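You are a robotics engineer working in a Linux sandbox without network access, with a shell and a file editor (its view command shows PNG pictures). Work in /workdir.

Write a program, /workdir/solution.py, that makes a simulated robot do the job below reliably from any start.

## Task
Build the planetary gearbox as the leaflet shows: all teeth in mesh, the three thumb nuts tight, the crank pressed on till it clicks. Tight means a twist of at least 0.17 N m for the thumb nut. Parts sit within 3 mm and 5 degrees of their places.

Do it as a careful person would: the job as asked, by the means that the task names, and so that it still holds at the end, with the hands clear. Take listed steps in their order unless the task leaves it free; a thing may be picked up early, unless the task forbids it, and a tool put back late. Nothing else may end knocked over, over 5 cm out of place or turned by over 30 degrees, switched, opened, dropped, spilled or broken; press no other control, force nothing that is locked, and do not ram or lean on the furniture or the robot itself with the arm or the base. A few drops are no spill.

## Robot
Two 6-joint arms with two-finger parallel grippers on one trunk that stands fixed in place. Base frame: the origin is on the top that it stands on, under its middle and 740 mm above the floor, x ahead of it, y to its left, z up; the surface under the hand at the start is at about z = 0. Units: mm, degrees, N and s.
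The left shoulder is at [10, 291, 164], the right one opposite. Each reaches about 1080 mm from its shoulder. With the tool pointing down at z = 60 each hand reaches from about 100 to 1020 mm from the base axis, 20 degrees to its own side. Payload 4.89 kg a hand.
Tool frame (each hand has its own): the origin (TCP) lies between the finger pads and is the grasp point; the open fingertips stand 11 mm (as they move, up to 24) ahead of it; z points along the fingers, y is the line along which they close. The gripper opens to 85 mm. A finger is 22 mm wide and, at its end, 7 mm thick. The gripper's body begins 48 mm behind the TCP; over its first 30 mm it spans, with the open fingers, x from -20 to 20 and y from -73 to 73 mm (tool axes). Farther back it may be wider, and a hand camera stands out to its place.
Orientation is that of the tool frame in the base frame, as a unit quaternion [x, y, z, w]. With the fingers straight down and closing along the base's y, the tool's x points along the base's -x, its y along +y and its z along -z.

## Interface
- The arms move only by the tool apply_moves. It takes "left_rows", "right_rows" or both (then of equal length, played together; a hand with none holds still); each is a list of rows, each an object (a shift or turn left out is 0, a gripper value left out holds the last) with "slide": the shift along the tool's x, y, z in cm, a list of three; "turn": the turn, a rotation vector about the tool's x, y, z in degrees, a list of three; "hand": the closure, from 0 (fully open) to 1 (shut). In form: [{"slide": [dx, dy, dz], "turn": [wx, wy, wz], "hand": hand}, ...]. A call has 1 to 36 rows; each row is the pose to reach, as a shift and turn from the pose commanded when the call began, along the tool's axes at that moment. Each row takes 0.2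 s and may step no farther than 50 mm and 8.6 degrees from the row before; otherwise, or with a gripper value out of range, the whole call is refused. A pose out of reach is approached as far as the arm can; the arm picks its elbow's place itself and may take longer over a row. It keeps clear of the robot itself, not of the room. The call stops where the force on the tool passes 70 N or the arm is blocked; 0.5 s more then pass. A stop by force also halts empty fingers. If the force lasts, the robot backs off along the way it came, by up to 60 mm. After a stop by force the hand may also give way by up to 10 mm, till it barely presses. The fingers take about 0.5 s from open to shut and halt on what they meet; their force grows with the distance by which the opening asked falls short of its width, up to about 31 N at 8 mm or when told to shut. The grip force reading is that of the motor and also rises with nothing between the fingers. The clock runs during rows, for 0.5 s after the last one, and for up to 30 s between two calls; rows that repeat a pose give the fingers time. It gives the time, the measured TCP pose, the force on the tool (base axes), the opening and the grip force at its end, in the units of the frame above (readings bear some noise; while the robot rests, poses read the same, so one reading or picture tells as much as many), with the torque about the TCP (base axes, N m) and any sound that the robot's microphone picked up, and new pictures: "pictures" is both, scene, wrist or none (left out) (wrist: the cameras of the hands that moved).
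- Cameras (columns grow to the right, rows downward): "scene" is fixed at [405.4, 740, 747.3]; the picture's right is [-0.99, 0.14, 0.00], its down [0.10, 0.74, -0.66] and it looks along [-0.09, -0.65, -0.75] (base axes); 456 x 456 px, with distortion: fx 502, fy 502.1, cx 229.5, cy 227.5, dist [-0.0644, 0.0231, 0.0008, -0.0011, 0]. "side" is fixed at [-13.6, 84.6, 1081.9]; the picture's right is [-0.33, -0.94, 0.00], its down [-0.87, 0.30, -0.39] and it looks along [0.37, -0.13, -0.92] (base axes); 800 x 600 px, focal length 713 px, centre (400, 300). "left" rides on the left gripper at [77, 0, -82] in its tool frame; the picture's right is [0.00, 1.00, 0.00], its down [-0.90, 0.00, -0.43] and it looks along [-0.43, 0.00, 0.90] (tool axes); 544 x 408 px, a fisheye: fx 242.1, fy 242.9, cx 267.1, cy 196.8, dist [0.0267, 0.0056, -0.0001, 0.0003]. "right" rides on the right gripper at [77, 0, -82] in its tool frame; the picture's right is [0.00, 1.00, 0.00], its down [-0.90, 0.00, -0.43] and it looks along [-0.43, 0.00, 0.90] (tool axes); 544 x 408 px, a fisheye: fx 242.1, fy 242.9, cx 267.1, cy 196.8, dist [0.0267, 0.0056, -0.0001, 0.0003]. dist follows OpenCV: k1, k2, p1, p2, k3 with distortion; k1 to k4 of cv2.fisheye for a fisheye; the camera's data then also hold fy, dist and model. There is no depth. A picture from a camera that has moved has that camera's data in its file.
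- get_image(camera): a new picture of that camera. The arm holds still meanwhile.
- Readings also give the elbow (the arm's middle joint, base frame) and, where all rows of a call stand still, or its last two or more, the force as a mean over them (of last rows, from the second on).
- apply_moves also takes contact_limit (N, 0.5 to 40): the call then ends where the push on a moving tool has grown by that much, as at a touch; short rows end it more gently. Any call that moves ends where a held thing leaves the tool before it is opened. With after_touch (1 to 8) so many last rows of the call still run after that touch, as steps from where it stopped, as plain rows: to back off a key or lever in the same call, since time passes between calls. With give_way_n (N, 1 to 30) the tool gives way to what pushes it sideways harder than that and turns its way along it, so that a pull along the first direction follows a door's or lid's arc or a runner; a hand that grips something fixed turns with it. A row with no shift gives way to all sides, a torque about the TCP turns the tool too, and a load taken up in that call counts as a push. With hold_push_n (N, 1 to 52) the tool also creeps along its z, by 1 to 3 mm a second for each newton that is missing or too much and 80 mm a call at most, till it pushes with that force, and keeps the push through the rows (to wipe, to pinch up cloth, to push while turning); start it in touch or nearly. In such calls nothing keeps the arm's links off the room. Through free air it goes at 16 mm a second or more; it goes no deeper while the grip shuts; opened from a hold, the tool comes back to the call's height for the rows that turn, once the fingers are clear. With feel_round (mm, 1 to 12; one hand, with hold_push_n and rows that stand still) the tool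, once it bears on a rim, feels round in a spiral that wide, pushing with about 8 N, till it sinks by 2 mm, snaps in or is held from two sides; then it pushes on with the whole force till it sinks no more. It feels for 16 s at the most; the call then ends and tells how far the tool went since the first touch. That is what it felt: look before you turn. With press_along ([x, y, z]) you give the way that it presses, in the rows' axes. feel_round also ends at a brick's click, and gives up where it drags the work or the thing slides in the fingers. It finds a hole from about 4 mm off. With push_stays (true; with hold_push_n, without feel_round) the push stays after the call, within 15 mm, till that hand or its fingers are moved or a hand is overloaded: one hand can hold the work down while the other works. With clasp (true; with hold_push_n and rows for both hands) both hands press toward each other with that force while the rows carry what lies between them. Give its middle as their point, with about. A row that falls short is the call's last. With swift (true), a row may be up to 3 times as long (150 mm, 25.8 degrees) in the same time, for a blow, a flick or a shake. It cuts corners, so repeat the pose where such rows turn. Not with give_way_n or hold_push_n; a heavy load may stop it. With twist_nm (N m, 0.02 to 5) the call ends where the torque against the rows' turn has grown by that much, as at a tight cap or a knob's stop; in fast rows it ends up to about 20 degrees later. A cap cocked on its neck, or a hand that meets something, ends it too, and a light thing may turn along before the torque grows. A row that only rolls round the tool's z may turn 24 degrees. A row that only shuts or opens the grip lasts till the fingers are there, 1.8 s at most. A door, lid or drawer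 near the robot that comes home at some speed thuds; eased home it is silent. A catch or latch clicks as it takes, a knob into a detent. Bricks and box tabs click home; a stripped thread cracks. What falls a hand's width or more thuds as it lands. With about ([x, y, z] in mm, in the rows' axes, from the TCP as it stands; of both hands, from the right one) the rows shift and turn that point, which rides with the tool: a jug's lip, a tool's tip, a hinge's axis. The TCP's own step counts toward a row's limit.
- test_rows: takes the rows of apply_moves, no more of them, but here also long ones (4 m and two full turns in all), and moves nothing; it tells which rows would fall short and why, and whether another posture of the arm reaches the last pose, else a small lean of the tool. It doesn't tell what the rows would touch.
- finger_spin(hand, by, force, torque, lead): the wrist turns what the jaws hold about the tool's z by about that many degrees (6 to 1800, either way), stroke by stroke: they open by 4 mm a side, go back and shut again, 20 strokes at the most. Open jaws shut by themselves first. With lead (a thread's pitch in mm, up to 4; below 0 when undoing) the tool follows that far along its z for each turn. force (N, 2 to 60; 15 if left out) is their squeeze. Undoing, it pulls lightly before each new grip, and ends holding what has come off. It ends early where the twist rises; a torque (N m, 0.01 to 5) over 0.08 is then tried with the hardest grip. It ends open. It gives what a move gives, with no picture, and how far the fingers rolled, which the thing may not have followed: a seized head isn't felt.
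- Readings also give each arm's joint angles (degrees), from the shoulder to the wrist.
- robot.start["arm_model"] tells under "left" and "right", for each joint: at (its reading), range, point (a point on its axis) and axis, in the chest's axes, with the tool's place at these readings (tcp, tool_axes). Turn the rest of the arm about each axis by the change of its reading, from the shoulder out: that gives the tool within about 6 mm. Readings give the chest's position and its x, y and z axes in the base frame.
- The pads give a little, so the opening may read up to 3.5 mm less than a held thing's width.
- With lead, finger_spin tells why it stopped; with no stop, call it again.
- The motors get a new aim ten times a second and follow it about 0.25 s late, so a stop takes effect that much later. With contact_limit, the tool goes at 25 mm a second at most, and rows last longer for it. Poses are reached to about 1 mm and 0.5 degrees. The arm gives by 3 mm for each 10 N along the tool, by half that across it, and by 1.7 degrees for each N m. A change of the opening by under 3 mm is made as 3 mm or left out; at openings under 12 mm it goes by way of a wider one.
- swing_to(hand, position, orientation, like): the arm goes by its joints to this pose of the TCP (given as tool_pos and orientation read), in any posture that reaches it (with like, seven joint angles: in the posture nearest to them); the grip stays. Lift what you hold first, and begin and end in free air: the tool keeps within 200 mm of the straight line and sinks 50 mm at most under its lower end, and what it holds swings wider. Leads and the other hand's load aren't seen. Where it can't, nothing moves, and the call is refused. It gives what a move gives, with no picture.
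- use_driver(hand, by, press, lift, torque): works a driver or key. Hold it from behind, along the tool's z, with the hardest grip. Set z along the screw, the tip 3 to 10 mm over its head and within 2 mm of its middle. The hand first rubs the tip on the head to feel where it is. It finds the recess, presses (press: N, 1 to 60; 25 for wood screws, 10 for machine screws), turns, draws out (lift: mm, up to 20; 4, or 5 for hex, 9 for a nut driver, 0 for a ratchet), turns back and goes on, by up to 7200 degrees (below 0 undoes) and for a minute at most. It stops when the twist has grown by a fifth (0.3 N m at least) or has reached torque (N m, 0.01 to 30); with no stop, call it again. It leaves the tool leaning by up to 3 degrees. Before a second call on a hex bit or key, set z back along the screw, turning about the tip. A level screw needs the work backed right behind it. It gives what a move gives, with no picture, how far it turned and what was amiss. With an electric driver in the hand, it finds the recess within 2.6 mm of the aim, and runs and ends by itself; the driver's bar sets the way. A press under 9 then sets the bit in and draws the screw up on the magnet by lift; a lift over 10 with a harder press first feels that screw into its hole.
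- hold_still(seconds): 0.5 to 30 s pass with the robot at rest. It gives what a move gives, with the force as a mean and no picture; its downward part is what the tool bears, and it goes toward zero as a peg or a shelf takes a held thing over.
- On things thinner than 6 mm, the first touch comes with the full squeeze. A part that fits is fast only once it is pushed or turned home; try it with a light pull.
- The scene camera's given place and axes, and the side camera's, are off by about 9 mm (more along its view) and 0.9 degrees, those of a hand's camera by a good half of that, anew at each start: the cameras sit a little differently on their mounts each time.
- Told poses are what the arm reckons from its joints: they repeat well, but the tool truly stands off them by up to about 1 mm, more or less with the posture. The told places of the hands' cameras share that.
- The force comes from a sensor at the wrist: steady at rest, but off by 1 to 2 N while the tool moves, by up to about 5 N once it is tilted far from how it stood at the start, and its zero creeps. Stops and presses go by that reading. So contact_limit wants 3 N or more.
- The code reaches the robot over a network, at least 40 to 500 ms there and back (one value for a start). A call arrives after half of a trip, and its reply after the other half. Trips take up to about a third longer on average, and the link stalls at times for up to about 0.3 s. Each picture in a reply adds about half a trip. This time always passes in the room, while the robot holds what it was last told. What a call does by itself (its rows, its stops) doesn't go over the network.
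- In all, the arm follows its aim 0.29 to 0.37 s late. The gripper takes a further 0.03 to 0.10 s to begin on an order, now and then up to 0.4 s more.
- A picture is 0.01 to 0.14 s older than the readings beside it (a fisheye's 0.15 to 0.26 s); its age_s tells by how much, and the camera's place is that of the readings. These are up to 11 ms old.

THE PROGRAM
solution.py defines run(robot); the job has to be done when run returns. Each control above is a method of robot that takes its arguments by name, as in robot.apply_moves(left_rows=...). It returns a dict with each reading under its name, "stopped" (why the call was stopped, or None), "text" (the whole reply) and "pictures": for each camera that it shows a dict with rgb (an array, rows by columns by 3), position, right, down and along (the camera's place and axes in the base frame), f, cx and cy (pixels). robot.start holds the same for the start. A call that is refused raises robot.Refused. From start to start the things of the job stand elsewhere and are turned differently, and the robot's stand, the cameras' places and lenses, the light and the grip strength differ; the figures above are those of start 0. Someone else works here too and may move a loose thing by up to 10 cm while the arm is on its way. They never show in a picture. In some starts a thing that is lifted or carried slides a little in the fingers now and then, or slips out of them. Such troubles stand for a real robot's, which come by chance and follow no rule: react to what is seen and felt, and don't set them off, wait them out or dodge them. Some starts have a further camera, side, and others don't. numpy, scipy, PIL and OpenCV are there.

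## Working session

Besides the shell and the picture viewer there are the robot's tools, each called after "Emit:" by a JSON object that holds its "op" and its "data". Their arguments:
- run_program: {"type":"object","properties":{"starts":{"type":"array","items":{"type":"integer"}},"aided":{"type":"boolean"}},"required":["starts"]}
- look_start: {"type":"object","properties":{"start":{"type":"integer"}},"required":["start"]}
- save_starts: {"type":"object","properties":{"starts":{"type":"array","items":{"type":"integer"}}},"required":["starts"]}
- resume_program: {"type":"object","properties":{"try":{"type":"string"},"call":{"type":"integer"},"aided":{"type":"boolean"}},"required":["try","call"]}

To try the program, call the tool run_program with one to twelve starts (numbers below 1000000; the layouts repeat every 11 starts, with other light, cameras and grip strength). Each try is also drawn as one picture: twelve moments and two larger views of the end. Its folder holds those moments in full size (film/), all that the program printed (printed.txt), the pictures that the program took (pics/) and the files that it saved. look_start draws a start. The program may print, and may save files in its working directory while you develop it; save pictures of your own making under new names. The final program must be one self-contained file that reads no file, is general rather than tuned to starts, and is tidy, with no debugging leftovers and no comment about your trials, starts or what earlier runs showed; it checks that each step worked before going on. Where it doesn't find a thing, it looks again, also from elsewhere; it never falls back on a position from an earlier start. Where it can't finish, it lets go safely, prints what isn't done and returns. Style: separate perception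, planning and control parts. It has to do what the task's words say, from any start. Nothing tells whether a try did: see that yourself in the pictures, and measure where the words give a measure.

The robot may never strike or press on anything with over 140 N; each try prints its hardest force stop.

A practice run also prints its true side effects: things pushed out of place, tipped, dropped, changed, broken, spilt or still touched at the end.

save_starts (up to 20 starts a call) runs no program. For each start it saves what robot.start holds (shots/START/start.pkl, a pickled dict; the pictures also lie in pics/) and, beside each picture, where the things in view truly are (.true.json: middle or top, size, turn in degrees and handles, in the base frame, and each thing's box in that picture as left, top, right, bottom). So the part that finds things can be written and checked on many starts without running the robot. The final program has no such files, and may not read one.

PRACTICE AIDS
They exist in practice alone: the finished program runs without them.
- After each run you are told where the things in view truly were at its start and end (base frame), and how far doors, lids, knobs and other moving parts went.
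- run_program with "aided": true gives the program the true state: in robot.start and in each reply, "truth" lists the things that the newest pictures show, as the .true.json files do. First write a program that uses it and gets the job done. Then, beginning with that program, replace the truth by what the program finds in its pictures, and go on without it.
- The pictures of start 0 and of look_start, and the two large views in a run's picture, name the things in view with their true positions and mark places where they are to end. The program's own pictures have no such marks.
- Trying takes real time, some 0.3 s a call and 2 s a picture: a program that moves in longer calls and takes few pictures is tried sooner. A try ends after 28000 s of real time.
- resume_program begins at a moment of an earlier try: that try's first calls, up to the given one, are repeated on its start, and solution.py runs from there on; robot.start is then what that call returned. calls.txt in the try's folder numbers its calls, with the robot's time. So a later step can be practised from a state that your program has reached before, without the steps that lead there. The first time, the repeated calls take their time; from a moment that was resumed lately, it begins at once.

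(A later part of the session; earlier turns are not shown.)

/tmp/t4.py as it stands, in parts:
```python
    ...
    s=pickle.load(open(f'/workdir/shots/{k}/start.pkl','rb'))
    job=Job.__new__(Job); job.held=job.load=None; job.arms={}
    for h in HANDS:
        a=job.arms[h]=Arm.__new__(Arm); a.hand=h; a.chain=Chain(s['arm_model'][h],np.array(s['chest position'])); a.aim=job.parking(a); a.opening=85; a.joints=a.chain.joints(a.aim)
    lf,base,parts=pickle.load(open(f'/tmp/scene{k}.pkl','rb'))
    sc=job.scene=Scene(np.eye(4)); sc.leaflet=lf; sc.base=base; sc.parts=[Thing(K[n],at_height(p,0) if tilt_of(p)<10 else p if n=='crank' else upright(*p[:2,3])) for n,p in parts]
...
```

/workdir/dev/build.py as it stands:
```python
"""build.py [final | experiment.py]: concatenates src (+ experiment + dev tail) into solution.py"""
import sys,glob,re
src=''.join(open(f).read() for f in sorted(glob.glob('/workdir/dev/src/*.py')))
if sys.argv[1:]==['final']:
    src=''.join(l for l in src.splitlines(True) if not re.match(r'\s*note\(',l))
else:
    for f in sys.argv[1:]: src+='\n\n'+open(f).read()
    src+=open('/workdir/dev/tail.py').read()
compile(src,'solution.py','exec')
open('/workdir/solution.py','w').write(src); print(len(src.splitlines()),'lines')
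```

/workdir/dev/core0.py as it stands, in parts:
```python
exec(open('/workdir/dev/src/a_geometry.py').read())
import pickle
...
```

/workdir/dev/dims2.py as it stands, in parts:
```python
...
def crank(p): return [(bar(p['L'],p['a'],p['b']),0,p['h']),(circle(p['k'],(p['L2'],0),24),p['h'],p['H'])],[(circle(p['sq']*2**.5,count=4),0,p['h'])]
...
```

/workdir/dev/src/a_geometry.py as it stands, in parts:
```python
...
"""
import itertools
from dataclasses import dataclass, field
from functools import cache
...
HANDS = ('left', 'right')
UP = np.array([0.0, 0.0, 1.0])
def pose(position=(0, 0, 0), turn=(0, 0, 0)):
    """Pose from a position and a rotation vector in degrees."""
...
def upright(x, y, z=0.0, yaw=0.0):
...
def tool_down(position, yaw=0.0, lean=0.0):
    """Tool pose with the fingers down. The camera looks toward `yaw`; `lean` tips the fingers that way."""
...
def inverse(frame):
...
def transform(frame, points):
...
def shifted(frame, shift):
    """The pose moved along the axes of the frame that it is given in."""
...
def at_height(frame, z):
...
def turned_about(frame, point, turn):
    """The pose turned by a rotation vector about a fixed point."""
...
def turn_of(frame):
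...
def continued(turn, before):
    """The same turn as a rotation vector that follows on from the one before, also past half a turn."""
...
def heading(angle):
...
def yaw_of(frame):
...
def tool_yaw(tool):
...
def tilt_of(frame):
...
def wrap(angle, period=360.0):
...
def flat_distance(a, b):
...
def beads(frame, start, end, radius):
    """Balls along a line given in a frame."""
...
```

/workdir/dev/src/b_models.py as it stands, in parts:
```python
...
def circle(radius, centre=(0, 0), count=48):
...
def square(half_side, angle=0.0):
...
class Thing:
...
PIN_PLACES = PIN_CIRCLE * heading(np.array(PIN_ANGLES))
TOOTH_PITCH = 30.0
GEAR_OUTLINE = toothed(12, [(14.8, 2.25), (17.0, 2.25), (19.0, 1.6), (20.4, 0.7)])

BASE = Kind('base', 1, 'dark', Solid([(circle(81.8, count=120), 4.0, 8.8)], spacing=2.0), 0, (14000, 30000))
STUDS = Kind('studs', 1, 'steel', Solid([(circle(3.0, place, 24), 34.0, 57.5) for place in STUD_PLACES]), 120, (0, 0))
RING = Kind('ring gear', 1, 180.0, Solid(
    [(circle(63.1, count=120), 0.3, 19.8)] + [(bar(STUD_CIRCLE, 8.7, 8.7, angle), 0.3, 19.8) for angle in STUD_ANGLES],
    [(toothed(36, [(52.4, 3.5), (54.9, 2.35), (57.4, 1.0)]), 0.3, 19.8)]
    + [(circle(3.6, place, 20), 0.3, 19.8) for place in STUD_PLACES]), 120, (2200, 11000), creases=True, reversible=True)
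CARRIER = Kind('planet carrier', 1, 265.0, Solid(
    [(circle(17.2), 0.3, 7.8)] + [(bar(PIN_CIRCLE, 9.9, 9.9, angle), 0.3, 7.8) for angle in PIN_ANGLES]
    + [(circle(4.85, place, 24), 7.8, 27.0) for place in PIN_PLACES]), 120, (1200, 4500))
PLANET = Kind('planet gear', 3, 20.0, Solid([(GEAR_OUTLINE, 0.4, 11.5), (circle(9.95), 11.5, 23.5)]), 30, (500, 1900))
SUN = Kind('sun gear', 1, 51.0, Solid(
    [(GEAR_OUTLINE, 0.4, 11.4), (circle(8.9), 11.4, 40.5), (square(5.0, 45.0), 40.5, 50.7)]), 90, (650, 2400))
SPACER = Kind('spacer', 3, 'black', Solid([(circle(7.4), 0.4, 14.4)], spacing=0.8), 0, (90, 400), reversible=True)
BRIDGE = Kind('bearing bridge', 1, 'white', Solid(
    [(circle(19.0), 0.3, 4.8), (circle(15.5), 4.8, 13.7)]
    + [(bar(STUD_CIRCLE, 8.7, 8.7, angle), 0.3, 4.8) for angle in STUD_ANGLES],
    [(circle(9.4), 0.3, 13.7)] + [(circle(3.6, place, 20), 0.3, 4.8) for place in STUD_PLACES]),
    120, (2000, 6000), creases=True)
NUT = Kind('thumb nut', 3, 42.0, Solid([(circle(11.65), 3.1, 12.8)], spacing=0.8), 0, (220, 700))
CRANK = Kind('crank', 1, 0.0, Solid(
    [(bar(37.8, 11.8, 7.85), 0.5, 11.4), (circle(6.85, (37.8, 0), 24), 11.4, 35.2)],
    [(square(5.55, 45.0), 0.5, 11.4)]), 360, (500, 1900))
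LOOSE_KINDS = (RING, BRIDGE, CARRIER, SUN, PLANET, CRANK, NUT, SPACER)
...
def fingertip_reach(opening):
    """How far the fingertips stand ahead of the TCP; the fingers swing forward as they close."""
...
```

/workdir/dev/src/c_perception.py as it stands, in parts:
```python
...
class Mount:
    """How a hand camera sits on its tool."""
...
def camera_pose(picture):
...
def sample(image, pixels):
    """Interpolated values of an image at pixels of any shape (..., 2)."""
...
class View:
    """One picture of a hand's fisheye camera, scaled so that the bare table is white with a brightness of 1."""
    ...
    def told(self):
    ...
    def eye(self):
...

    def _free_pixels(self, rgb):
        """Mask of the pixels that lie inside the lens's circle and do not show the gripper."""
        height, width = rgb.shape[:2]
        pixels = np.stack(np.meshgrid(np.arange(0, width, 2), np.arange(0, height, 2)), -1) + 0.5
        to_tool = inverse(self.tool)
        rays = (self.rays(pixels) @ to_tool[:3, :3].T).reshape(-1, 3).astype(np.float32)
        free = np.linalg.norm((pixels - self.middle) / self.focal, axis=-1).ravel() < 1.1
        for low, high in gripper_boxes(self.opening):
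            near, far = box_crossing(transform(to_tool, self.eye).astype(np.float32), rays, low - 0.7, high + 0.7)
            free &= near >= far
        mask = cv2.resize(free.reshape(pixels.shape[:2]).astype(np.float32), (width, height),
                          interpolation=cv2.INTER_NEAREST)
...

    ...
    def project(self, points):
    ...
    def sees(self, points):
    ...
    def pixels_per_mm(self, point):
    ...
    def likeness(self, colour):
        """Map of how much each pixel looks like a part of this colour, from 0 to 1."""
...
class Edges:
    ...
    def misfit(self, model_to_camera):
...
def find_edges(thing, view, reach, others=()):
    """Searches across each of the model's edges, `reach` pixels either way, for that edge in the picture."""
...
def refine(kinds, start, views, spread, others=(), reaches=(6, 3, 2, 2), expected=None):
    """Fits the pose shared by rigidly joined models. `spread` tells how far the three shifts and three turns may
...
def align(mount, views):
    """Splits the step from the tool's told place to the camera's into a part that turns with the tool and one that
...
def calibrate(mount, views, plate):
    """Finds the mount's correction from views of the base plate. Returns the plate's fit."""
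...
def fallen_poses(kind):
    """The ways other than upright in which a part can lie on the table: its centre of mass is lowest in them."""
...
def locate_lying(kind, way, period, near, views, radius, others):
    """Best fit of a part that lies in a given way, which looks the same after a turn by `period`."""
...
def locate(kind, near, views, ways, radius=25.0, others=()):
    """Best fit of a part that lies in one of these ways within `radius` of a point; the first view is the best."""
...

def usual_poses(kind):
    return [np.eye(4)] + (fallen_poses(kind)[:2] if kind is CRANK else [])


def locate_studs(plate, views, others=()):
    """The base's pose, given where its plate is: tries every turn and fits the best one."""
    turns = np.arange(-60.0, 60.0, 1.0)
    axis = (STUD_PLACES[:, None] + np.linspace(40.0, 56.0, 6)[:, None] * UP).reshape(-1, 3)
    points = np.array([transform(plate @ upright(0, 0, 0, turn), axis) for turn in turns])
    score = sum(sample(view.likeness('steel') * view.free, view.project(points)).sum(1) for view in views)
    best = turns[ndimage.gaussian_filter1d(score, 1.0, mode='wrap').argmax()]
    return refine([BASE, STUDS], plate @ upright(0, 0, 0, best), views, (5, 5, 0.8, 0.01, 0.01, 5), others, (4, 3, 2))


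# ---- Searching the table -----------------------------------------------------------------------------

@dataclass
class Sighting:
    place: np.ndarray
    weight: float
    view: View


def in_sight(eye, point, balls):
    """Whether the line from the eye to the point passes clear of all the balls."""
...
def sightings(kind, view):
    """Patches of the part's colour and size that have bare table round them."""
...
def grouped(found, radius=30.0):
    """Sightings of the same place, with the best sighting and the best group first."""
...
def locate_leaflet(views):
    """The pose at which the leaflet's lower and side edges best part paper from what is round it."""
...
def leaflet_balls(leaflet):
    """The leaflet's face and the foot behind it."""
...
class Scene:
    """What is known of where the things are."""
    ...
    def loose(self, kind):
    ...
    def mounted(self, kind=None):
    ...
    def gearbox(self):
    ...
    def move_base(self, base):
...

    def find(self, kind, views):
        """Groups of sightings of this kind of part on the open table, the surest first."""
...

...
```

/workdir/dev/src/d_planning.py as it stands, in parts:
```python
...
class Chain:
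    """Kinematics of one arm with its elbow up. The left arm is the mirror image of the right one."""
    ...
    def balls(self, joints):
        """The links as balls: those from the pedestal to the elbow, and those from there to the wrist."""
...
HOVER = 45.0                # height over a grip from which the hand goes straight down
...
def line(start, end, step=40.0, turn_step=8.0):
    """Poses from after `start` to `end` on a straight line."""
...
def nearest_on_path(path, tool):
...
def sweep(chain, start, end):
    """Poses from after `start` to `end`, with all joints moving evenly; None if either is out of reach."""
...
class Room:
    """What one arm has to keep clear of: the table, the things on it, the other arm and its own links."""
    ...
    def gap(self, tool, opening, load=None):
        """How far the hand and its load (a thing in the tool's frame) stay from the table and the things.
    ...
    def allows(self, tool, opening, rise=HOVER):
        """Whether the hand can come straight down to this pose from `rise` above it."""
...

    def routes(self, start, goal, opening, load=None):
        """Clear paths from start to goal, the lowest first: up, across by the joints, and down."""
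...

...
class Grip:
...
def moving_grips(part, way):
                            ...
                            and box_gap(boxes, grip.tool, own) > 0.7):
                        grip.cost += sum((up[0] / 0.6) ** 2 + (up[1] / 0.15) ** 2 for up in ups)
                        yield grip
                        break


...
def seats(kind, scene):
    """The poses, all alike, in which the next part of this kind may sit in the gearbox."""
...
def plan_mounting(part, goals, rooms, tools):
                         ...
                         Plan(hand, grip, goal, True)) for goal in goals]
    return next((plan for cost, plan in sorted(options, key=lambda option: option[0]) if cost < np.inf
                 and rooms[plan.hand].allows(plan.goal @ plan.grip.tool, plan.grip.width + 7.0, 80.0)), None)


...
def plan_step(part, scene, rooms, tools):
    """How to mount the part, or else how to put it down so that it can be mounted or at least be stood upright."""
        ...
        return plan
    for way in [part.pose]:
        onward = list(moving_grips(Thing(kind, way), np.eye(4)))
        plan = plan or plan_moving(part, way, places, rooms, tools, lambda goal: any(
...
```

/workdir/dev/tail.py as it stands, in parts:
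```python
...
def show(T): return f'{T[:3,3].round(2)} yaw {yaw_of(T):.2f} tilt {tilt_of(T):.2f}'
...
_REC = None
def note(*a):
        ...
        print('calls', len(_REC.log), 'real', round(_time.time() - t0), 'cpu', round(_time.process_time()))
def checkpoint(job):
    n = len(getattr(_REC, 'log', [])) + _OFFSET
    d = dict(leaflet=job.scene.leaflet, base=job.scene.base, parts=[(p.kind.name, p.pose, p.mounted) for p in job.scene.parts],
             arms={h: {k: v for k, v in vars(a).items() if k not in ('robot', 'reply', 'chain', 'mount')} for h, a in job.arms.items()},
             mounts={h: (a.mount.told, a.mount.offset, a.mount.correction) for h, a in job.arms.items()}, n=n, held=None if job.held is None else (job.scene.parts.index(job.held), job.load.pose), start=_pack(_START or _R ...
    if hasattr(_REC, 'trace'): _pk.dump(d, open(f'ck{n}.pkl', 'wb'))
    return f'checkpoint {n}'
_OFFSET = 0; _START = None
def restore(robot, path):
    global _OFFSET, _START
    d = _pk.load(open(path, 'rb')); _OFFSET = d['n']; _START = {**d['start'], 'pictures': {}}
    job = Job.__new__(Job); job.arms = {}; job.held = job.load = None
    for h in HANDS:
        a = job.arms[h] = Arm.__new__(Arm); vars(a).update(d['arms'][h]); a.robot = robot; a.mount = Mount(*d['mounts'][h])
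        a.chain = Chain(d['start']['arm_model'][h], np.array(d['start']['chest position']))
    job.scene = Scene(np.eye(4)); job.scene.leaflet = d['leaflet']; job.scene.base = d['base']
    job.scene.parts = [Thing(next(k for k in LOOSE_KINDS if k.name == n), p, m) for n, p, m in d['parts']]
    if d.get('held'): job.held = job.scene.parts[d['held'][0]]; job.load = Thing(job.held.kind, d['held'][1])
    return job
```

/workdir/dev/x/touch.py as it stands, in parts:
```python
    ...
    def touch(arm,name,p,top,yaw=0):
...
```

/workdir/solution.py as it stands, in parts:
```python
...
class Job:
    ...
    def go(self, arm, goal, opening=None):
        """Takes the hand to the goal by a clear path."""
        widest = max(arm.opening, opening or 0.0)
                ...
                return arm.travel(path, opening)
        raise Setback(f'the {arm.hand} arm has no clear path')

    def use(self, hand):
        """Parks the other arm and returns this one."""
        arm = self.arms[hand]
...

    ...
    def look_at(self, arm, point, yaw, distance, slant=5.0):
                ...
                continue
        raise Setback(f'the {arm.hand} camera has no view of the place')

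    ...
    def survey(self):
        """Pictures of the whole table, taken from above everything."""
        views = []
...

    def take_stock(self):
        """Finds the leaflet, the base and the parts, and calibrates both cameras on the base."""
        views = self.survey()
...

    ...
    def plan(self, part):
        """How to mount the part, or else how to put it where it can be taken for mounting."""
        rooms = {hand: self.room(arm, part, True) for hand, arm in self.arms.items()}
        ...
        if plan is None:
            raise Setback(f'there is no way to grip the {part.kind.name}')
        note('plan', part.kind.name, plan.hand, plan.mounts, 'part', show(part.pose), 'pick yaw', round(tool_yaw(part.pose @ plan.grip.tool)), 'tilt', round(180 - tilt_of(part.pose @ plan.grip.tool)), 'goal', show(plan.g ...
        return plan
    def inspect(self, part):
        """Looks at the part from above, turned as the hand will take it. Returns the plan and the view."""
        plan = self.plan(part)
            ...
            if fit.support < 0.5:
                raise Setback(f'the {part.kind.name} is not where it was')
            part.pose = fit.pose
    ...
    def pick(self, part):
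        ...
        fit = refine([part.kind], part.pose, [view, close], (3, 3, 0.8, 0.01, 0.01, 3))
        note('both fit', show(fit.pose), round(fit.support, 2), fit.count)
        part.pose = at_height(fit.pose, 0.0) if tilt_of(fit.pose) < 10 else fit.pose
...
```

```bash
cd /workdir && cp -r dev/src dev/src_v2 && python - <<'E'
import re
p='dev/src/c_perception.py'; s=open(p).read()

s=s.replace('''    def _free_pixels(self, rgb):
        """Mask''','''    def from_tool(self):
        """The same picture with the tool's frame in place of the base frame."""
        view = copy.copy(self)
        view.stated = shifted(self.mount.told, self.mount.offset)
        return view

    def _free_pixels(self, rgb):
        """Mask''')

s=s.replace('''def usual_poses(kind):
    return [np.eye(4)] + (fallen_poses(kind)[:2] if kind is CRANK else [])
''','''def usual_poses(kind):
    return [np.eye(4)] + (fallen_poses(kind)[:2] if kind is CRANK else [])


def all_poses(kind):
    return [np.eye(4)] + fallen_poses(kind)


def locate_in_hand(kind, start, view, others):
    """Fit, in the tool's frame, of a held part. It can slide along the pads and swing between them."""
    others = [Thing(other.kind, inverse(view.tool) @ other.pose) for other in others]
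    return refine([kind], start, [view.from_tool()], (3, 0.7, 3, 0.7, 5, 1.5), others, (10, 5, 3, 2))


def locate_square(sun, views, others):
    """The sun's teeth look the same after a turn by one tooth; its square end tells which turn is the true one."""
    def count(turn):
        found = [find_edges(Thing(SUN, sun @ upright(0, 0, 0, turn)), view, 3, others) for view in views]
        return sum(((np.abs(edges.misfit(inverse(edges.view.camera) @ sun @ upright(0, 0, 0, turn))) < 1.3)
                    & (edges.points[:, 2] > SQUARE_FOOT)).sum() for edges in found)

    note('square', [count(turn) for turn in (0.0, 30.0, -30.0)])
    return sun @ upright(0, 0, 0, max((0.0, TOOTH_PITCH, -TOOTH_PITCH), key=count))
''')

a=s.index("    def find(self, kind, views):")
s=s[:a]+'''    def track(self, views, load=None):
        """Follows the gearbox, which slides easily on the table, and the parts that can turn in it. Returns
        whether the views show it near where it was."""
        held = [Thing(load.kind, view.tool @ load.pose) for view in views if load]

        def fitted(kinds, start, shift, turn, reaches):
            others = [part for part in self.mounted() if part.kind not in kinds] + held
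            fit = refine(kinds, start, views, (shift, shift, 0.5, 0.01, 0.01, turn), others, reaches)
            note('   ', kinds[0].name, show(fit.pose), round(fit.support, 2), fit.count, 'moved', (fit.pose - start)[:3, 3])
            return upright(*fit.pose[:2, 3], start[2, 3], yaw_of(fit.pose)) if fit.support > 0.5 and fit.count > 40 else None

        wide, narrow = (10, 5, 3, 2), (4, 3, 2)
        for ring in self.mounted(RING):
            placed = fitted([RING], ring.pose, 10.0, 5.0, wide)
            if placed is None:
                return False
            self.move_base(placed @ inverse(ring.pose) @ self.base)
        if not self.mounted(SPACER):
            placed = fitted([BASE, STUDS], self.base, 10.0, 3.0, narrow if self.mounted() else wide)
            if placed is None:
                return bool(self.mounted())
            self.base = placed
        for part in self.mounted(CARRIER) + ([] if self.mounted(BRIDGE) else self.mounted(SUN)):
            placed = fitted([part.kind], part.pose, 1.0, 4.0, narrow)
            part.pose = part.pose if placed is None else placed
        return True

    def find_gearbox(self, view):
        """Looks for the gearbox in a wide circle round where it was."""
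        kind, start = (RING, self.mounted(RING)[0].pose) if self.mounted() else (BASE, self.base)
        fit = locate_lying(kind, pose((0, 0, start[2, 3])), kind.period, start[:3, 3], [view], 130.0, ())
        placed = fit.pose if self.mounted() else locate_studs(fit.pose, [view]).pose
        note('find gearbox', show(placed), fit.support)
        if fit.support > 0.4:
            turn = wrap(yaw_of(placed) - yaw_of(start), STUDS.period)
            self.move_base(upright(*placed[:2, 3], start[2, 3], yaw_of(start) + turn) @ inverse(start) @ self.base)

    def find(self, kind, views):
        """Groups of sightings of this kind of part on the open table, the surest first."""
        others = [thing for thing in self.things() if thing.kind is not kind or thing.mounted]
        taken = np.vstack([thing.points[:, :2] for thing in others] + [self.leaflet[:, :2]])
        found = [sighting for view in views for sighting in sightings(kind, view)
                 if in_sight(view.eye, sighting.place, self.leaflet)
                 and np.linalg.norm(taken - sighting.place[:2], axis=1).min() > 11.0]
        return [group for group in grouped(found) if sum(sighting.weight for sighting in group) > 0.45]

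    def missing(self, kind):
        return kind.count - len(self.mounted(kind)) - len(self.loose(kind))

    def update(self, views):
        """Notes the loose parts that the views show, and forgets those whose places they show to be bare.
        Returns the parts that were not known before."""
        new = []
        for kind in LOOSE_KINDS:
            unseen = self.loose(kind)
            for group in self.find(kind, views)[:kind.count - len(self.mounted(kind))]:
                part = min(unseen, key=lambda part: flat_distance(part.centre, group[0].place), default=None)
                if part is not None and flat_distance(part.centre, group[0].place) < 14.0:
                    unseen.remove(part)
                    continue
                fit = locate(kind, group[0].place, [group[0].view], usual_poses(kind))
                note('new', kind.name, show(fit.pose), round(fit.support, 2), self.missing(kind))
                if self.missing(kind) > 0 or (fit.support > 0.6 and all(
                        flat_distance(part.centre, Thing(kind, fit.pose).centre) > 10.0 for part in self.loose(kind))):
                    new.append(Thing(kind, fit.pose))
                    self.parts.append(new[-1])
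            for part in unseen:
                if any(self._bare(part, view) for view in views):
                    note('gone', kind.name, show(part.pose))
                    self.parts.remove(part)
        return new

    def _bare(self, part, view):
        """Whether the view shows the part's place from near by, with nothing of its colour there."""
        pixels = view.project(part.points)
        return bool(view.sees(part.points).all() and view.pixels_per_mm(part.centre) > 0.55
                    and in_sight(view.eye, part.centre, np.vstack([view.screens, self.leaflet]))
                    and sample(view.likeness(part.kind.colour), pixels).mean() < 0.1
                    and sample(view.likeness('table'), pixels).mean() > 0.8)
'''
open(p,'w').write(s)

p='dev/src/a_geometry.py'; s=open(p).read()
s=s.replace('import itertools\n','import copy\nimport itertools\n')
open(p,'w').write(s)

p='dev/src/b_models.py'; s=open(p).read()
s=s.replace('TOOTH_PITCH = 30.0\n','TOOTH_PITCH = 30.0\nSQUARE_FOOT = 40.5          # height at which the sun\'s shaft becomes square\n')
s=s.replace("(circle(8.9), 11.4, 40.5), (square(5.0, 45.0), 40.5, 50.7)]), 90, (650, 2400))","(circle(8.9), 11.4, SQUARE_FOOT), (square(5.0, 45.0), SQUARE_FOOT, 50.7)]),\n    90, (650, 2400))")
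open(p,'w').write(s)

p='dev/src/d_planning.py'; s=open(p).read()
s=s.replace('''    def routes(self, start''','''    def allows_spin(self, tool, opening):
        """Whether the wrist can make its strokes of half a turn, clockwise from this pose."""
        poses = [tool @ pose(turn=(0, 0, turn)) for turn in np.arange(0.0, 181.0, 15.0)]
        return (all(self.gap(step, opening) > 0.4 for step in poses)
                and np.ptp([self.chain.joints(step)[5] for step in poses]) < 181.0)

    def routes(self, start''')
s=s.replace('''    return next((plan for cost, plan in sorted(options, key=lambda option: option[0]) if cost < np.inf
                 and rooms[plan.hand].allows(plan.goal @ plan.grip.tool, plan.grip.width + 7.0, 80.0)), None)
''','''    refused = set()
    for cost, plan in sorted(options, key=lambda option: option[0]):
        room, tool = rooms[plan.hand], plan.goal @ plan.grip.tool
        posture = plan.hand, *np.round(tool[:2, 3]), round(tool_yaw(tool) % 360.0)
        if cost < np.inf and posture not in refused:
            if (room.allows(tool, plan.grip.width + 7.0, 80.0)
                    and (part.kind is not NUT or room.allows_spin(tool, plan.grip.opening))):
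                return plan
            refused.add(posture)
    return None
''')
s=s.replace('''    for way in [part.pose]:
''','''    for way in [part.pose, *fallen_poses(kind)]:
''')
open(p,'w').write(s)
E
cat > dev/src/e_control.py <<'E'


# ======================================================================================================
# Control
# ======================================================================================================

class Setback(Exception):
    """A step did not go as planned; it may be tried again."""


class Arm:
    """One arm with its gripper, camera and wrist sensor."""
    MOST_ROWS = 36

    def __init__(self, robot, hand):
        self.robot, self.hand = robot, hand
        self.chain = Chain(robot.start['arm_model'][hand], np.array(robot.start['chest position']))
        self._read(robot.start)
        self.aim = self.tool        # the pose last commanded, from which the rows of a call count
        self.mount = Mount(inverse(self.tool) @ camera_pose(self._picture()))

    def _read(self, reply):
        self.reply = reply
        self.tool = pose(reply[self.hand + '_tool_pos'])
        self.tool[:3, :3] = Rotation.from_quat(reply[self.hand + '_orientation']).as_matrix()
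        self.opening = reply[self.hand + '_grip_width']
        self.joints = np.delete(reply[self.hand + '_joint angles'], 2)

    def _call(self, control, **arguments):
        try:
            return control(**arguments)
        except self.robot.Refused as refusal:
            raise Setback(f'the {self.hand} arm refused an order ({refusal})') from refusal

    def _picture(self):
        return self._call(self.robot.get_image, camera=self.hand)['pictures'][self.hand]

    def _rows(self, poses, **extras):
        rows, turn = [], np.zeros(3)
        for target in poses:
            step = inverse(self.aim) @ target
            turn = continued(turn_of(step), turn)
            rows.append(dict(slide=(step[:3, 3] / 10).tolist(), turn=turn.tolist(), **extras))
        return {self.hand + '_rows': rows}

    def reaches(self, path):
        """Whether the robot finds the whole path within reach and clear of itself."""
        spaced = path[::-1][::len(path) // self.MOST_ROWS + 1][::-1]
        return 'fall short' not in self._call(self.robot.test_rows, **self._rows(spaced))['text']

    def follow(self, path, closure=None, **options):
        """Moves through the poses. Returns whether the arm got to the end without being stopped."""
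        extras = {} if closure is None else {'hand': float(np.clip(closure, 0.0, 1.0))}
        for first in range(0, len(path), self.MOST_ROWS):
            poses = path[first:first + self.MOST_ROWS]
            self._read(self._call(self.robot.apply_moves, **self._rows(poses, **extras), **options))
            if self.reply['stopped'] or 'out of reach' in self.reply['text']:
                self._halt(poses)
                return False
            self.aim = poses[-1]
        return True

    def _halt(self, poses):
        """Notes the pose that stays commanded after a call has ended early."""
        if "row's line" in self.reply['text']:
            self.aim = nearest_on_path([self.aim, *poses], self.tool)
        else:
            self.aim = self.tool
        if 'left the tool' in self.reply['text']:
            raise Setback(f'a part slipped out of the {self.hand} hand')

    def travel(self, path, opening=None):
        """Moves through free air and comes to rest."""
        if not self.follow(path + path[-1:] * 2, None if opening is None else 1.0 - opening / 85.0):
            raise Setback(f'the {self.hand} arm was stopped on its way')
        # The arm lands round the commanded pose at random; what is left over time is an error in `aim`.
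        shift, turn = (self.tool - self.aim)[:3, 3], turn_of(self.tool @ inverse(self.aim))
        share = 1.0 if max(np.linalg.norm(shift), np.linalg.norm(turn)) > 1.2 else 0.3
        self.aim = shifted(turned_about(self.aim, self.aim[:3, 3], share * turn), share * shift)

    def rise_to(self, z):
        for _ in range(2):
            if self.aim[2, 3] < z - 2.0:
                self.travel(line(self.aim, at_height(self.aim, z), 12.0))

    def feel(self, goal, limit, step):
        """Moves straight toward the goal till the push grows by `limit`. Returns whether it got there."""
        return self.follow(line(self.aim, goal, step), contact_limit=limit)

    def push(self, force, **options):
        """Pushes along the fingers with this force. Returns what was heard."""
        self.follow([self.aim] * 8, hold_push_n=force, **options)
        self.aim = self.tool
        return str(self.reply.get('heard', ''))

    def spin(self, by, **options):
        """Turns a nut down its thread. Returns how far the fingers rolled and whether the twist stopped them."""
        self._read(self._call(self.robot.finger_spin, hand=self.hand, by=by, lead=THREAD_PITCH, **options))
        self.aim = self.tool
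        return self.reply['fingers rolled'], 'twist' in (self.reply['stopped'] or '')

    def set_opening(self, opening):
        self.follow([self.aim], 1.0 - opening / 85.0)

    def shut(self):
        self.follow([self.aim], 1.0)

    def holds(self, width):
        return -3.5 < self.opening - width < 2.5

    def look(self, screens):
        return View(self._picture(), self.mount, self.tool, self.opening, screens)
E
cat > dev/src/f_job.py <<'E'


# ======================================================================================================
# The job
# ======================================================================================================

STEPS = (RING, CARRIER, PLANET, PLANET, PLANET, SUN, SPACER, SPACER, SPACER, BRIDGE, NUT, NUT, NUT, CRANK)
TRIES = 6                   # for each step
SURVEY_HEIGHT = 330.0       # with the fingertips over the leaflet's top
SURVEY_STOPS = ((520, 330), (540, 90), (280, 90), (300, 330), (360, 540))
CALIBRATION_VIEWS = ((0, 0, 260, 0), (60, 35, 200, 10), (120, -35, 200, 0),     # yaw, aim aside, distance, slant
                     (0, 0, 180, 15), (-60, -35, 200, 10), (-120, 35, 200, 0))
OVER_GEARBOX = 82.0         # height of a part's underside while the last pictures are taken
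MESH_HEIGHT = 30.0          # where a gear's underside rests while its teeth stand on other teeth
THREAD_PITCH = 1.0
NUT_TORQUE = 0.23           # enough over what counts as tight, and under what would swing the loose base round
CRANK_PUSHES = (32.0, 42.0)


@dataclass
class Fitting:
    """How a part goes down onto its seat."""
    entry: float            # height of its underside where it first meets the gearbox
    rest: float             # and where it comes to rest
    slack: float            # how much higher it may seem to be then
    turns: tuple            # to be tried one after the other where it does not go down


GEAR_TURNS = (0.0, 4.0, -4.0, 8.0, -8.0, 12.0, -12.0)
FITTINGS = {
    RING: Fitting(58.0, 10.0, 3.0, (0.0, 1.0, -1.0)),
    CARRIER: Fitting(40.0, 10.0, 3.0, (0.0,)),
    PLANET: Fitting(38.0, 18.0, 3.0, GEAR_TURNS),
    SUN: Fitting(40.0, 18.0, 3.0, GEAR_TURNS),
    SPACER: Fitting(58.0, 30.0, 4.0, (0.0,)),
    BRIDGE: Fitting(69.0, 45.0, 2.5, (0.0, 1.0, -1.0)),
    NUT: Fitting(58.0, 55.6, 1.0, (0.0,)),
    CRANK: Fitting(70.0, 61.0, 3.0, (0.0, 30.0, -30.0)),
}


@dataclass(eq=False)
class Load:
    """A part in a hand."""
    arm: Arm
    part: Thing             # as it lay when it was taken
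    grip: Grip
    pose: np.ndarray        # in the tool's frame
    seen: np.ndarray        # the same as the camera makes it out, which is a little off

    @property
    def kind(self):
        return self.part.kind

    @property
    def points(self):
        return Thing(self.kind, self.pose).points

    @property
    def height(self):
        return (self.arm.tool @ self.pose)[2, 3]

    def tool_for(self, place):
        return place @ inverse(self.pose)


class Job:
    def __init__(self, robot):
        self.arms = {hand: Arm(robot, hand) for hand in HANDS}
        self.scene = None
        self.load = None
        self.lost_at = None     # where to begin looking for a missing part

    # ---- Moving and looking --------------------------------------------------------------------------

    def other(self, arm):
        return next(other for other in self.arms.values() if other is not arm)

    @staticmethod
    def parking(arm):
        return tool_down((480.0, 520.0 * arm.chain.side, SURVEY_HEIGHT))

    @staticmethod
    def links(arm, tool):
        joints = arm.chain.joints(tool)
        return np.vstack([*arm.chain.balls(arm.joints if joints is None else joints), beads(tool, (0, 0, -30), (0, 0, -90), 85)])

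    def room(self, arm, without=None, other_parked=False):
        other = self.other(arm)
        things = [thing for thing in self.scene.things() if thing is not without]
        return Room(arm.chain, things, self.scene.leaflet, self.links(other, self.parking(other) if other_parked else other.aim))

    def route(self, arm, goal, opening=None):
        routes = self.room(arm).routes(arm.aim, goal, max(arm.opening, opening or 0.0), self.load)
        return next((path for path in itertools.islice(routes, 8) if arm.reaches(path)), None)

    def go(self, arm, goal, opening=None):
        """Takes the hand to the goal by a clear path."""
        path = self.route(arm, goal, opening)
        if path is None:
            raise Setback(f'the {arm.hand} arm has no clear path')
        arm.travel(path, opening)

    def park(self, arm):
        if np.linalg.norm((arm.aim - self.parking(arm))[:3, 3]) > 20.0:
            self.go(arm, self.parking(arm))

    def use(self, hand):
        """Parks the other arm and returns this one."""
        self.park(self.other(self.arms[hand]))
        return self.arms[hand]

    def look(self, arm):
        return arm.look(np.vstack([arm.chain.balls(arm.joints)[0], self.links(self.other(arm), self.other(arm).aim)]))

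    def look_at(self, arm, point, yaw, distance, slant=5.0):
        viewpoints = self.room(arm).viewpoints(point, yaw, distance, arm.opening, self.load, slant)
        path = next(filter(None, (self.route(arm, tool) for tool in itertools.islice(viewpoints, 6))), None)
        if path is None:
            raise Setback(f'the {arm.hand} camera has no view of the place')
        arm.travel(path)
        return self.look(arm)

    def arm_near(self, point):
        """The arm that is out already, unless the point lies well over on the other side."""
        out = max(self.arms.values(), key=lambda arm: flat_distance(arm.aim[:3, 3], self.parking(arm)[:3, 3]))
        return self.use((out if point[1] * out.chain.side > -150.0 else self.other(out)).hand)

    # ---- Taking stock --------------------------------------------------------------------------------

    def survey(self):
        """Pictures of the whole table, taken from above everything."""
        views = []
        for arm in self.arms.values():
            if self.scene is not None:
                self.park(arm)
            arm.rise_to(SURVEY_HEIGHT)
        for arm in self.arms.values():
            arm.travel(sweep(arm.chain, arm.aim, self.parking(arm)) or line(arm.aim, self.parking(arm)), 85.0)
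        for arm in self.arms.values():
            for x, y in SURVEY_STOPS:
                arm.travel(sweep(arm.chain, arm.aim, tool_down((x, y * arm.chain.side, SURVEY_HEIGHT))))
                views.append(self.look(arm))
            arm.travel(sweep(arm.chain, arm.aim, self.parking(arm)))
        return views

    def take_stock(self):
        """Finds the leaflet, the base and the parts, and calibrates both cameras on the base."""
        views = self.survey()
        self.scene = Scene(locate_leaflet(views).pose)
        found = self.scene.find(BASE, views)
        if not found:
            raise Setback('the base is nowhere to be seen')
        self.scene.base = upright(*found[0][0].place[:2])
        for hand in HANDS:
            arm = self.use(hand)
            close = [self.look_at(arm, self.scene.base[:3, 3] + aside * heading(yaw + 90.0), yaw, distance, slant)
                     for yaw, aside, distance, slant in CALIBRATION_VIEWS]
            align(arm.mount, close)
            plate = calibrate(arm.mount, close, self.scene.base)
            studs = locate_studs(plate.pose, close)
            note('calib', hand, arm.mount.told[:3, 3], arm.mount.offset, plate.support, arm.mount.correction[:3, 3], turn_of(arm.mount.correction), show(studs.pose), studs.support)
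            if min(plate.support, studs.support) < 0.55:
                arm.mount.correction = np.eye(4)
                raise Setback(f'the {hand} camera could not be calibrated on the base')
            self.scene.base = at_height(studs.pose, 0.0)
        self.scene.leaflet = leaflet_balls(locate_leaflet(views).pose)
        self.scene.update(views)

    def examine(self, part):
        """Makes out from two sides how a part lies that has been dropped or moved."""
        arm = self.arm_near(part.centre)
        views = [self.look_at(arm, part.centre, tool_yaw(arm.aim) + turn, 175.0, slant) for turn, slant in ((0, 5), (70, 28))]
        fit = locate(part.kind, part.centre, views, all_poses(part.kind), 25.0, self.scene.gearbox())
        note('examined', part.kind.name, show(fit.pose), round(fit.support, 2), fit.count)
        if fit.support > 0.45:
            part.pose = fit.pose
        else:
            self.scene.parts.remove(part)

    def search(self, kind):
        """Looks for missing parts of a kind: round where one was lost, then all over the table."""
        place = self.scene.base[:3, 3] if self.lost_at is None else self.lost_at * (1, 1, 0)
        for turn in (0.0, 120.0, None):
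            if turn is None:
                views = self.survey()
            else:
                arm = self.arm_near(place)
                views = [self.look_at(arm, place, tool_yaw(arm.aim) + turn, 290.0)]
            for part in self.scene.update(views):
                if part.kind is kind:
                    self.examine(part)
            if self.scene.missing(kind) <= 0:
                break
        self.lost_at = None

    def track_gearbox(self, arm, views):
        if not self.scene.track(views, self.load):
            self.scene.find_gearbox(self.look_at(arm, self.scene.base[:3, 3], tool_yaw(arm.aim), 300.0))
            raise Setback('the gearbox is not where it was')

    # ---- Picking up and putting down -----------------------------------------------------------------

    def plan(self, part):
        """How to mount the part, or else how to put it where it can be taken for mounting."""
        rooms = {hand: self.room(arm, part, True) for hand, arm in self.arms.items()}
        plan = plan_step(part, self.scene, rooms, {hand: arm.aim for hand, arm in self.arms.items()})
        if plan is None:
            raise Setback(f'there is no way to grip the {part.kind.name}')
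        note('plan', part.kind.name, plan.hand, plan.mounts, 'part', show(part.pose), 'pick yaw', round(tool_yaw(part.pose @ plan.grip.tool)), 'tilt', round(180 - tilt_of(part.pose @ plan.grip.tool)), 'goal', show(plan.goal), 'tilt', round(180 - tilt_of(plan.goal @ plan.grip.tool)))
        return plan

    def lose(self, part):
        self.lost_at = part.centre
        if part in self.scene.parts:
            self.scene.parts.remove(part)
        return Setback(f'the {part.kind.name} is not where it was')

    def inspect(self, part):
        """Looks at the part from above, turned as the hand will take it. Returns the plan and the view."""
        plan = self.plan(part)
        for _ in range(3):
            arm, yaw = self.use(plan.hand), tool_yaw(part.pose @ plan.grip.tool)
            view = self.look_at(arm, part.centre, yaw, 190.0 if part.kind in (RING, BRIDGE) else 165.0)
            ways = usual_poses(part.kind) if tilt_of(part.pose) < 10.0 or part.kind is CRANK else []
            fit = locate(part.kind, part.centre, [view], ways + ([part.pose] if tilt_of(part.pose) > 10.0 else []), 15.0,
                         self.scene.gearbox())
            note('top fit', show(fit.pose), round(fit.support, 2), fit.count)
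            if fit.support < 0.5:
                raise self.lose(part)
            part.pose = fit.pose
            self.scene.update([view])
            plan = self.plan(part)
            if plan.hand == arm.hand and abs(wrap(tool_yaw(part.pose @ plan.grip.tool) - yaw)) < 35.0:
                break
        return plan, view

    def pick(self, part):
        """Takes the part up. Returns the plan for it."""
        plan, view = self.inspect(part)
        arm, grip = self.use(plan.hand), plan.grip
        self.go(arm, shifted(part.pose @ grip.tool, HOVER * UP), grip.opening)
        close = self.look(arm)
        fit = refine([part.kind], part.pose, [view, close], (3, 3, 0.8, 0.01, 0.01, 3), self.scene.gearbox())
        still = refine([part.kind], fit.pose, [close], (0.5, 0.5, 0.3, 0.01, 0.01, 0.5), self.scene.gearbox(), (2,))
        note('both fit', show(fit.pose), round(fit.support, 2), fit.count, 'close', round(still.support, 2), still.count)
        if min(fit.support, still.support) < 0.4:
            raise self.lose(part)
        part.pose = at_height(fit.pose, 0.0) if tilt_of(fit.pose) < 10.0 else fit.pose
        tool = part.pose @ grip.tool
        arm.feel(tool, 6.0, 4.0)
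        if arm.tool[2, 3] > tool[2, 3] + 2.0:
            raise self.lose(part)
        arm.shut()
        if not arm.holds(grip.width):
            arm.set_opening(grip.opening)
            raise self.lose(part)
        view = self.look(arm)
        in_tool = inverse(view.tool) @ part.pose
        in_tool = shifted(in_tool, (0.0, -(in_tool @ grip.tool)[1, 3], 0.0))     # the fingers have centred it
        seen = locate_in_hand(part.kind, in_tool, view, self.scene.gearbox())
        note('gripped', arm.opening, grip.width, 'seen', (seen.pose - in_tool)[:3, 3], turn_of(seen.pose @ inverse(in_tool)), round(seen.support, 2), seen.count)
        self.scene.parts.remove(part)
        self.load = Load(arm, part, grip, in_tool, seen.pose)
        arm.rise_to(tool[2, 3] + HOVER)
        return plan

    def check_load(self, view):
        """Notes where the part has slid in the fingers."""
        load = self.load
        if not load.arm.holds(load.grip.width):
            raise Setback(f'the {load.kind.name} slipped out of the fingers')
        fit = locate_in_hand(load.kind, load.seen, view, self.scene.gearbox())
        change = fit.pose @ inverse(load.seen)
        moved = np.linalg.norm(transform(change, load.points) - load.points, axis=1).mean()
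        note('in hand', (fit.pose - load.seen)[:3, 3], turn_of(change), round(fit.support, 2), fit.count, 'moved', round(moved, 2))
        if fit.support > 0.6 and fit.count > 40 and moved > 1.6:
            note('SLID')
            load.pose, load.seen = change @ load.pose, fit.pose

    def put_down(self, place):
        load, arm = self.load, self.load.arm
        self.go(arm, shifted(load.tool_for(place), HOVER * UP))
        self.check_load(self.look(arm))
        tool = load.tool_for(place)
        if arm.feel(shifted(tool, 4.0 * UP), 5.0, 4.0):
            arm.feel(shifted(tool, -1.0 * UP), 3.0, 0.6)
        self.release(load.grip.opening, Thing(load.kind, place))
        arm.rise_to(max(arm.aim[2, 3] + HOVER, 110.0))

    def release(self, opening, part):
        self.load.arm.set_opening(opening)
        self.scene.parts.append(part)
        self.load = None

    # ---- Mounting ------------------------------------------------------------------------------------

    def line_up(self, plan):
        """Brings the part over its seat. Returns the seat."""
        load, arm = self.load, self.load.arm

        def seat():
            return min(seats(load.kind, self.scene), key=lambda seat: abs(wrap(yaw_of(seat) - yaw_of(plan.goal))))

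        sight = at_height(plan.goal, max(20.0, plan.goal[2, 3]))[:3, 3]
        views = [self.look_at(arm, sight, tool_yaw(plan.goal @ plan.grip.tool), 165.0)]
        self.check_load(views[0])
        self.track_gearbox(arm, views)
        self.go(arm, load.tool_for(at_height(seat(), OVER_GEARBOX)))
        views.append(self.look(arm))
        self.check_load(views[1])
        self.track_gearbox(arm, views)
        return seat()

    def lower(self, seat):
        """Lets the part down by touch. Returns the pose in which it sits."""
        load, arm, fitting = self.load, self.load.arm, FITTINGS[self.load.kind]

        def went_down(place):
            arm.feel(at_height(place, (load.tool_for(at_height(seat, fitting.rest - 3.0)))[2, 3]), 5.0, 1.0)
            note('stopped at', round(load.height, 2), (arm.tool @ load.pose - seat)[:2, 3], turn_of(arm.tool @ inverse(place)))
            return load.height < fitting.rest + fitting.slack

        height = fitting.entry + 3.0
        for turn in fitting.turns:
            tool = load.tool_for(at_height(seat @ upright(0, 0, 0, turn), height))
            arm.feel(tool, 5.0, 4.0)
            if went_down(tool):
                return seat @ upright(0, 0, 0, turn)
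            if fitting.turns is not GEAR_TURNS or abs(load.height - MESH_HEIGHT) > 2.5:
                arm.push(9.0, feel_round=2.5)
                if went_down(arm.aim):
                    return seat @ upright(0, 0, 0, turn)
            height = load.height + 3.0
            arm.rise_to(arm.tool[2, 3] + 3.0)
        raise Setback(f'the {load.kind.name} does not go down onto its seat')

    def check_seated(self, part, views):
        others = [thing for thing in self.scene.gearbox() if thing is not part]
        fit = refine([part.kind], part.pose, views, (0.7, 0.7, 3, 0.01, 0.01, 4), others)
        note('seated', part.kind.name, (fit.pose - part.pose)[:3, 3], round(wrap(yaw_of(fit.pose) - yaw_of(part.pose)), 1), round(fit.support, 2), fit.count)
        return fit

    def mount(self, kind):
        """Puts one more part of this kind into the gearbox, moving it on the table first if need be."""
        for _ in range(4):
            if self.lost_at is not None or not self.scene.loose(kind):
                self.search(kind)
            if not self.scene.loose(kind):
                raise Setback(f'no {kind.name} is to be seen')
            plan = self.pick(min(self.scene.loose(kind), key=lambda part: flat_distance(part.centre, self.scene.base[:3, 3])))
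            if plan.mounts:
                break
            self.put_down(plan.goal)
        else:
            raise Setback(f'the {kind.name} cannot be brought into a pose for mounting')
        arm = self.load.arm
        part = Thing(kind, self.lower(self.line_up(plan)), mounted=True)
        if kind is NUT:
            self.scene.parts.append(part)
            self.load = None
            self.screw_down(arm, part)
        else:
            self.release(plan.grip.width + 7.0, part)
        if kind is CRANK:
            self.press_home(arm, part)
        arm.rise_to(max(arm.aim[2, 3] + HOVER, 110.0))
        view = self.look(arm)
        self.scene.track([view])
        self.check_seated(part, [view])

    def screw_down(self, arm, nut):
        start = arm.aim

        def spin(by, **options):
            result = arm.spin(by, **options)
            arm.travel(sweep(arm.chain, arm.aim, shifted(start, (arm.aim - start)[:3, 3])))
            view = self.look(arm)
            self.scene.track([view])
            self.check_seated(nut, [view])
            return result

        for by in (360, 1440, 360, 360, 360):
            if spin(by)[1]:
                break
        else:
            raise Setback('the thumb nut does not run down its thread')
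        for _ in range(5):
            rolled, tight = spin(30, torque=NUT_TORQUE)
            if tight and rolled < 6.0:
                return
        raise Setback('the thumb nut does not get tight')

    def press_home(self, arm, crank):
        """Presses on the crank's hub with the shut fingers till it clicks."""
        arm.rise_to(arm.aim[2, 3] + 25.0)
        arm.shut()
        top = shifted(at_height(arm.aim, crank.pose[2, 3]), (CRANK_HUB + fingertip_reach(0.0)) * UP)
        arm.feel(shifted(top, -2.0 * UP), 4.0, 1.5)
        for force in CRANK_PUSHES:
            if 'snap' in arm.push(force):
                return
        raise Setback('the crank has not clicked')

    def find_square(self):
        sun = self.scene.mounted(SUN)[0]
        end = transform(sun.pose, (SQUARE_FOOT + 5.0) * UP)
        arm = self.arm_near(end)
        views = [self.look_at(arm, end, yaw, 130.0, 29.0) for yaw in (-45.0, 45.0)]
        self.track_gearbox(arm, views)
        sun.pose = locate_square(sun.pose, views, self.scene.mounted(BRIDGE))

    # ---- The whole job -------------------------------------------------------------------------------

    def recover(self):
        """Brings the hands up and empties them."""
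        load = self.load
        if load is not None and not load.arm.holds(load.grip.width):
            self.lost_at, self.load = transform(load.arm.tool, load.points.mean(0)), None
        for arm in self.arms.values():
            arm.rise_to(120.0)
        if self.load is not None:
            load.arm.rise_to(load.arm.tool[2, 3] + OVER_GEARBOX - load.height)
            self.put_down(load.part.pose)

    def persist(self, step, *arguments):
        """Tries a step again after a setback."""
        for attempt in range(TRIES):
            try:
                if attempt:
                    self.recover()
                return step(*arguments)
            except Setback as setback:
                print(f'Setback: {setback}.')
                note('SETBACK', setback, checkpoint(self))
                if attempt == TRIES - 1:
                    raise

    def build(self):
        if self.scene is None:
            self.persist(self.take_stock)
        for kind in STEPS[len(self.scene.mounted()):]:
            note('=====', kind.name, checkpoint(self))
            if kind is CRANK:
                self.persist(self.find_square)
            self.persist(self.mount, kind)
        for arm in self.arms.values():
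            self.park(arm)


def run(robot):
    Job(robot).build()
E
python - <<'E'
p='/workdir/dev/src/b_models.py'; s=open(p).read()
s=s.replace("SQUARE_FOOT = 40.5 ","CRANK_HUB = 11.4            # height of the crank's hub\nSQUARE_FOOT = 40.5 ")
open(p,'w').write(s)
p='/workdir/dev/tail.py'; s=open(p).read()
a=s.index('def checkpoint(job):')
s=s[:a]+'''def checkpoint(job):
    if job.scene is None: return ''
    n = len(getattr(_REC, 'log', [])) + _OFFSET; L = job.load
    d = dict(leaflet=job.scene.leaflet, base=job.scene.base, parts=[(p.kind.name, p.pose, p.mounted) for p in job.scene.parts],
             arms={h: {k: v for k, v in vars(a).items() if k not in ('robot', 'reply', 'chain', 'mount')} for h, a in job.arms.items()},
             mounts={h: (a.mount.told, a.mount.offset, a.mount.correction) for h, a in job.arms.items()}, n=n,
             load=None if L is None else (L.arm.hand, L.kind.name, L.part.pose, (L.grip.tool, L.grip.width, L.grip.cost), L.pose, L.seen),
             extra={k: v for k, v in vars(job).items() if k not in ('arms', 'scene', 'load')}, start=_START or {**_REC.start, 'pictures': {}})
    if hasattr(_REC, 'trace'): _pk.dump(d, open(f'ck{n}.pkl', 'wb'))
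    return f'checkpoint {n}'
_OFFSET = 0; _START = None
def restore(robot, path):
    global _OFFSET, _START
    d = _pk.load(open(path, 'rb')); _OFFSET = d['n']; _START = {**d['start'], 'pictures': {}}
    job = Job.__new__(Job); job.arms = {}; job.load = job.lost_at = None; vars(job).update(d.get('extra', {}))
    KK = {k.name: k for k in LOOSE_KINDS}
    for h in HANDS:
        a = job.arms[h] = Arm.__new__(Arm); vars(a).update(d['arms'][h]); a.robot = robot; a.mount = Mount(*d['mounts'][h])
        a.chain = Chain(d['start']['arm_model'][h], np.array(d['start']['chest position']))
    job.scene = Scene(np.eye(4)); job.scene.leaflet = d['leaflet']; job.scene.base = d['base']
    job.scene.parts = [Thing(KK[n], p, m) for n, p, m in d['parts']]
    if d.get('load'):
        h, n, p, g, lp, ls = d['load']; job.load = Load(job.arms[h], Thing(KK[n], p), Grip(*g), lp, ls)
    return job
'''
open(p,'w').write(s)
E
mkdir -p dev/off && cp /tmp/scene*.pkl dev/off/ && sed -e "s#/tmp/scene#/workdir/dev/off/scene#; s/job.held=job.load=None/job.load=job.lost_at=None/" /tmp/t4.py > dev/off/plan.py && sed -e "s#/tmp/scene#/workdir/dev/off/scene#" /tmp/t3.py > dev/off/survey.py && python dev/build.py && time python dev/off/plan.py 0 1 2 3 4 5 6 7 8 9 10
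```

```text
1923 lines
0 ring:l plan:l(move 10>10 36mm 3.6s) plan:l plan:l plan:r plan:l sun :l spac:r(move 10>10 120mm 3.4s) spac:r spac:r(move 5>5 67mm 1.8s) spac:r spac:r bear:r thum:l thum:r thum:r(move 15>15 104mm 3.1s) thum:r cran:r(move 16>16 24mm 0.6s) cran:r(move 60>30 43mm 1.0s) cran:r
1 ring:l plan:l(move 10>10 41mm 3.4s) plan:l plan:l plan:l plan:l sun :l spac:l spac:r spac:r(move 15>15 88mm 1.8s) spac:r bear:r thum:l thum:r thum:r cran:r(move 55>35 30mm 0.1s) cran:r
2 ring:l plan:l plan:r plan:l plan:l(move 15>15 63mm 3.1s) plan:l sun :l spac:l spac:r spac:r(move 20>20 93mm 1.6s) spac:r bear:r thum:l thum:l thum:r(move 10>10 77mm 3.2s) thum:r cran:r(move 40>50 12mm 0.2s) cran:r
3 ring:l plan:l(move 10>10 147mm 3.3s) plan:l plan:l plan:l plan:l sun :l(move 10>10 36mm 1.1s) sun :l spac:r spac:r spac:r bear:r thum:r thum:r(move 10>10 34mm 3.1s) thum:r thum:r(move 10>10 107mm 3.8s) thum:r cran:r(move 60>30 74mm 0.2s) cran:r
4 ring:l plan:l(move 10>10 164mm 3.2s) plan:l plan:r plan:l plan:l sun :l(move 25>25 98mm 2.0s) sun :l spac:r spac:r spac:r bear:r thum:r thum:r(move 10>10 73mm 4.3s) thum:r thum:r(move 20>20 109mm 4.1s) thum:r cran:r(move 6>6 23mm 0.6s) cran:r(move 45>45 34mm 0.3s) cran:r
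5 ring:l plan:l plan:l plan:l plan:l(move 20>20 121mm 2.6s) plan:l sun :l spac:r spac:r(move 15>15 107mm 3.6s) spac:r spac:l bear:r thum:r thum:r thum:l cran:r(move 6>6 18mm 0.5s) cran:r(move 60>30 35mm 0.3s) cran:r
6 ring:l plan:l plan:l plan:l plan:l sun :l spac:r spac:r spac:r bear:r thum:r thum:r thum:r cran:r(move 10>10 16mm 0.4s) cran:r(move 60>30 44mm 0.4s) cran:r
7 ring:l plan:l plan:r plan:l plan:l sun :l(move 5>5 19mm 0.9s) sun :l spac:r(move 15>15 112mm 1.7s) spac:r spac:r spac:r(move 20>20 108mm 1.0s) spac:r bear:r thum:r thum:r thum:r(move 10>10 27mm 2.0s) thum:r cran:r(move 60>30 115mm 1.0s) cran:r
8 ring:l plan:l(move 10>10 273mm 3.0s) plan:l plan:l plan:l plan:l sun :l(move 5>5 17mm 1.2s) sun :l spac:r spac:l spac:r bear:r thum:r thum:r(move 5>5 48mm 4.4s) thum:l thum:r cran:r(move 60>30 28mm 0.3s) cran:r
9 ring:l plan:l plan:l plan:l(move 5>5 74mm 2.3s) plan:l plan:l sun :l(move 5>5 12mm 0.9s) sun :l spac:r spac:r spac:r(move 15>15 122mm 1.0s) spac:r bear:r thum:r thum:r thum:r(move 35>35 143mm 2.7s) thum:r cran:r(move 6>6 17mm 0.4s) cran:r(move 50>40 20mm 0.2s) cran:r
10 ring:l plan:l plan:r plan:l plan:l sun :l spac:l spac:r spac:r(move 25>25 133mm 1.5s) spac:r bear:r thum:r thum:r(move 10>10 60mm 2.9s) thum:r thum:r cran:r(move 40>40 53mm 0.6s) cran:r(move 60>30 106mm 1.1s) NOROUTE2 NOROUTE3 cran:r
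real	5m18.810s
user	5m18.583s
sys	0m0.308s
```

```bash
cd /workdir && python - <<'E'
p='dev/src/d_planning.py'; s=open(p).read()
s=s.replace("grip.cost += sum((up[0] / 0.6) ** 2 + (up[1] / 0.15) ** 2 for up in ups)","grip.cost += sum((up[0] / 0.6) ** 2 + (up[0] / 0.7) ** 6 + (up[1] / 0.15) ** 2 for up in ups)")
open(p,'w').write(s)
E
python dev/build.py
```

```text
1923 lines
```

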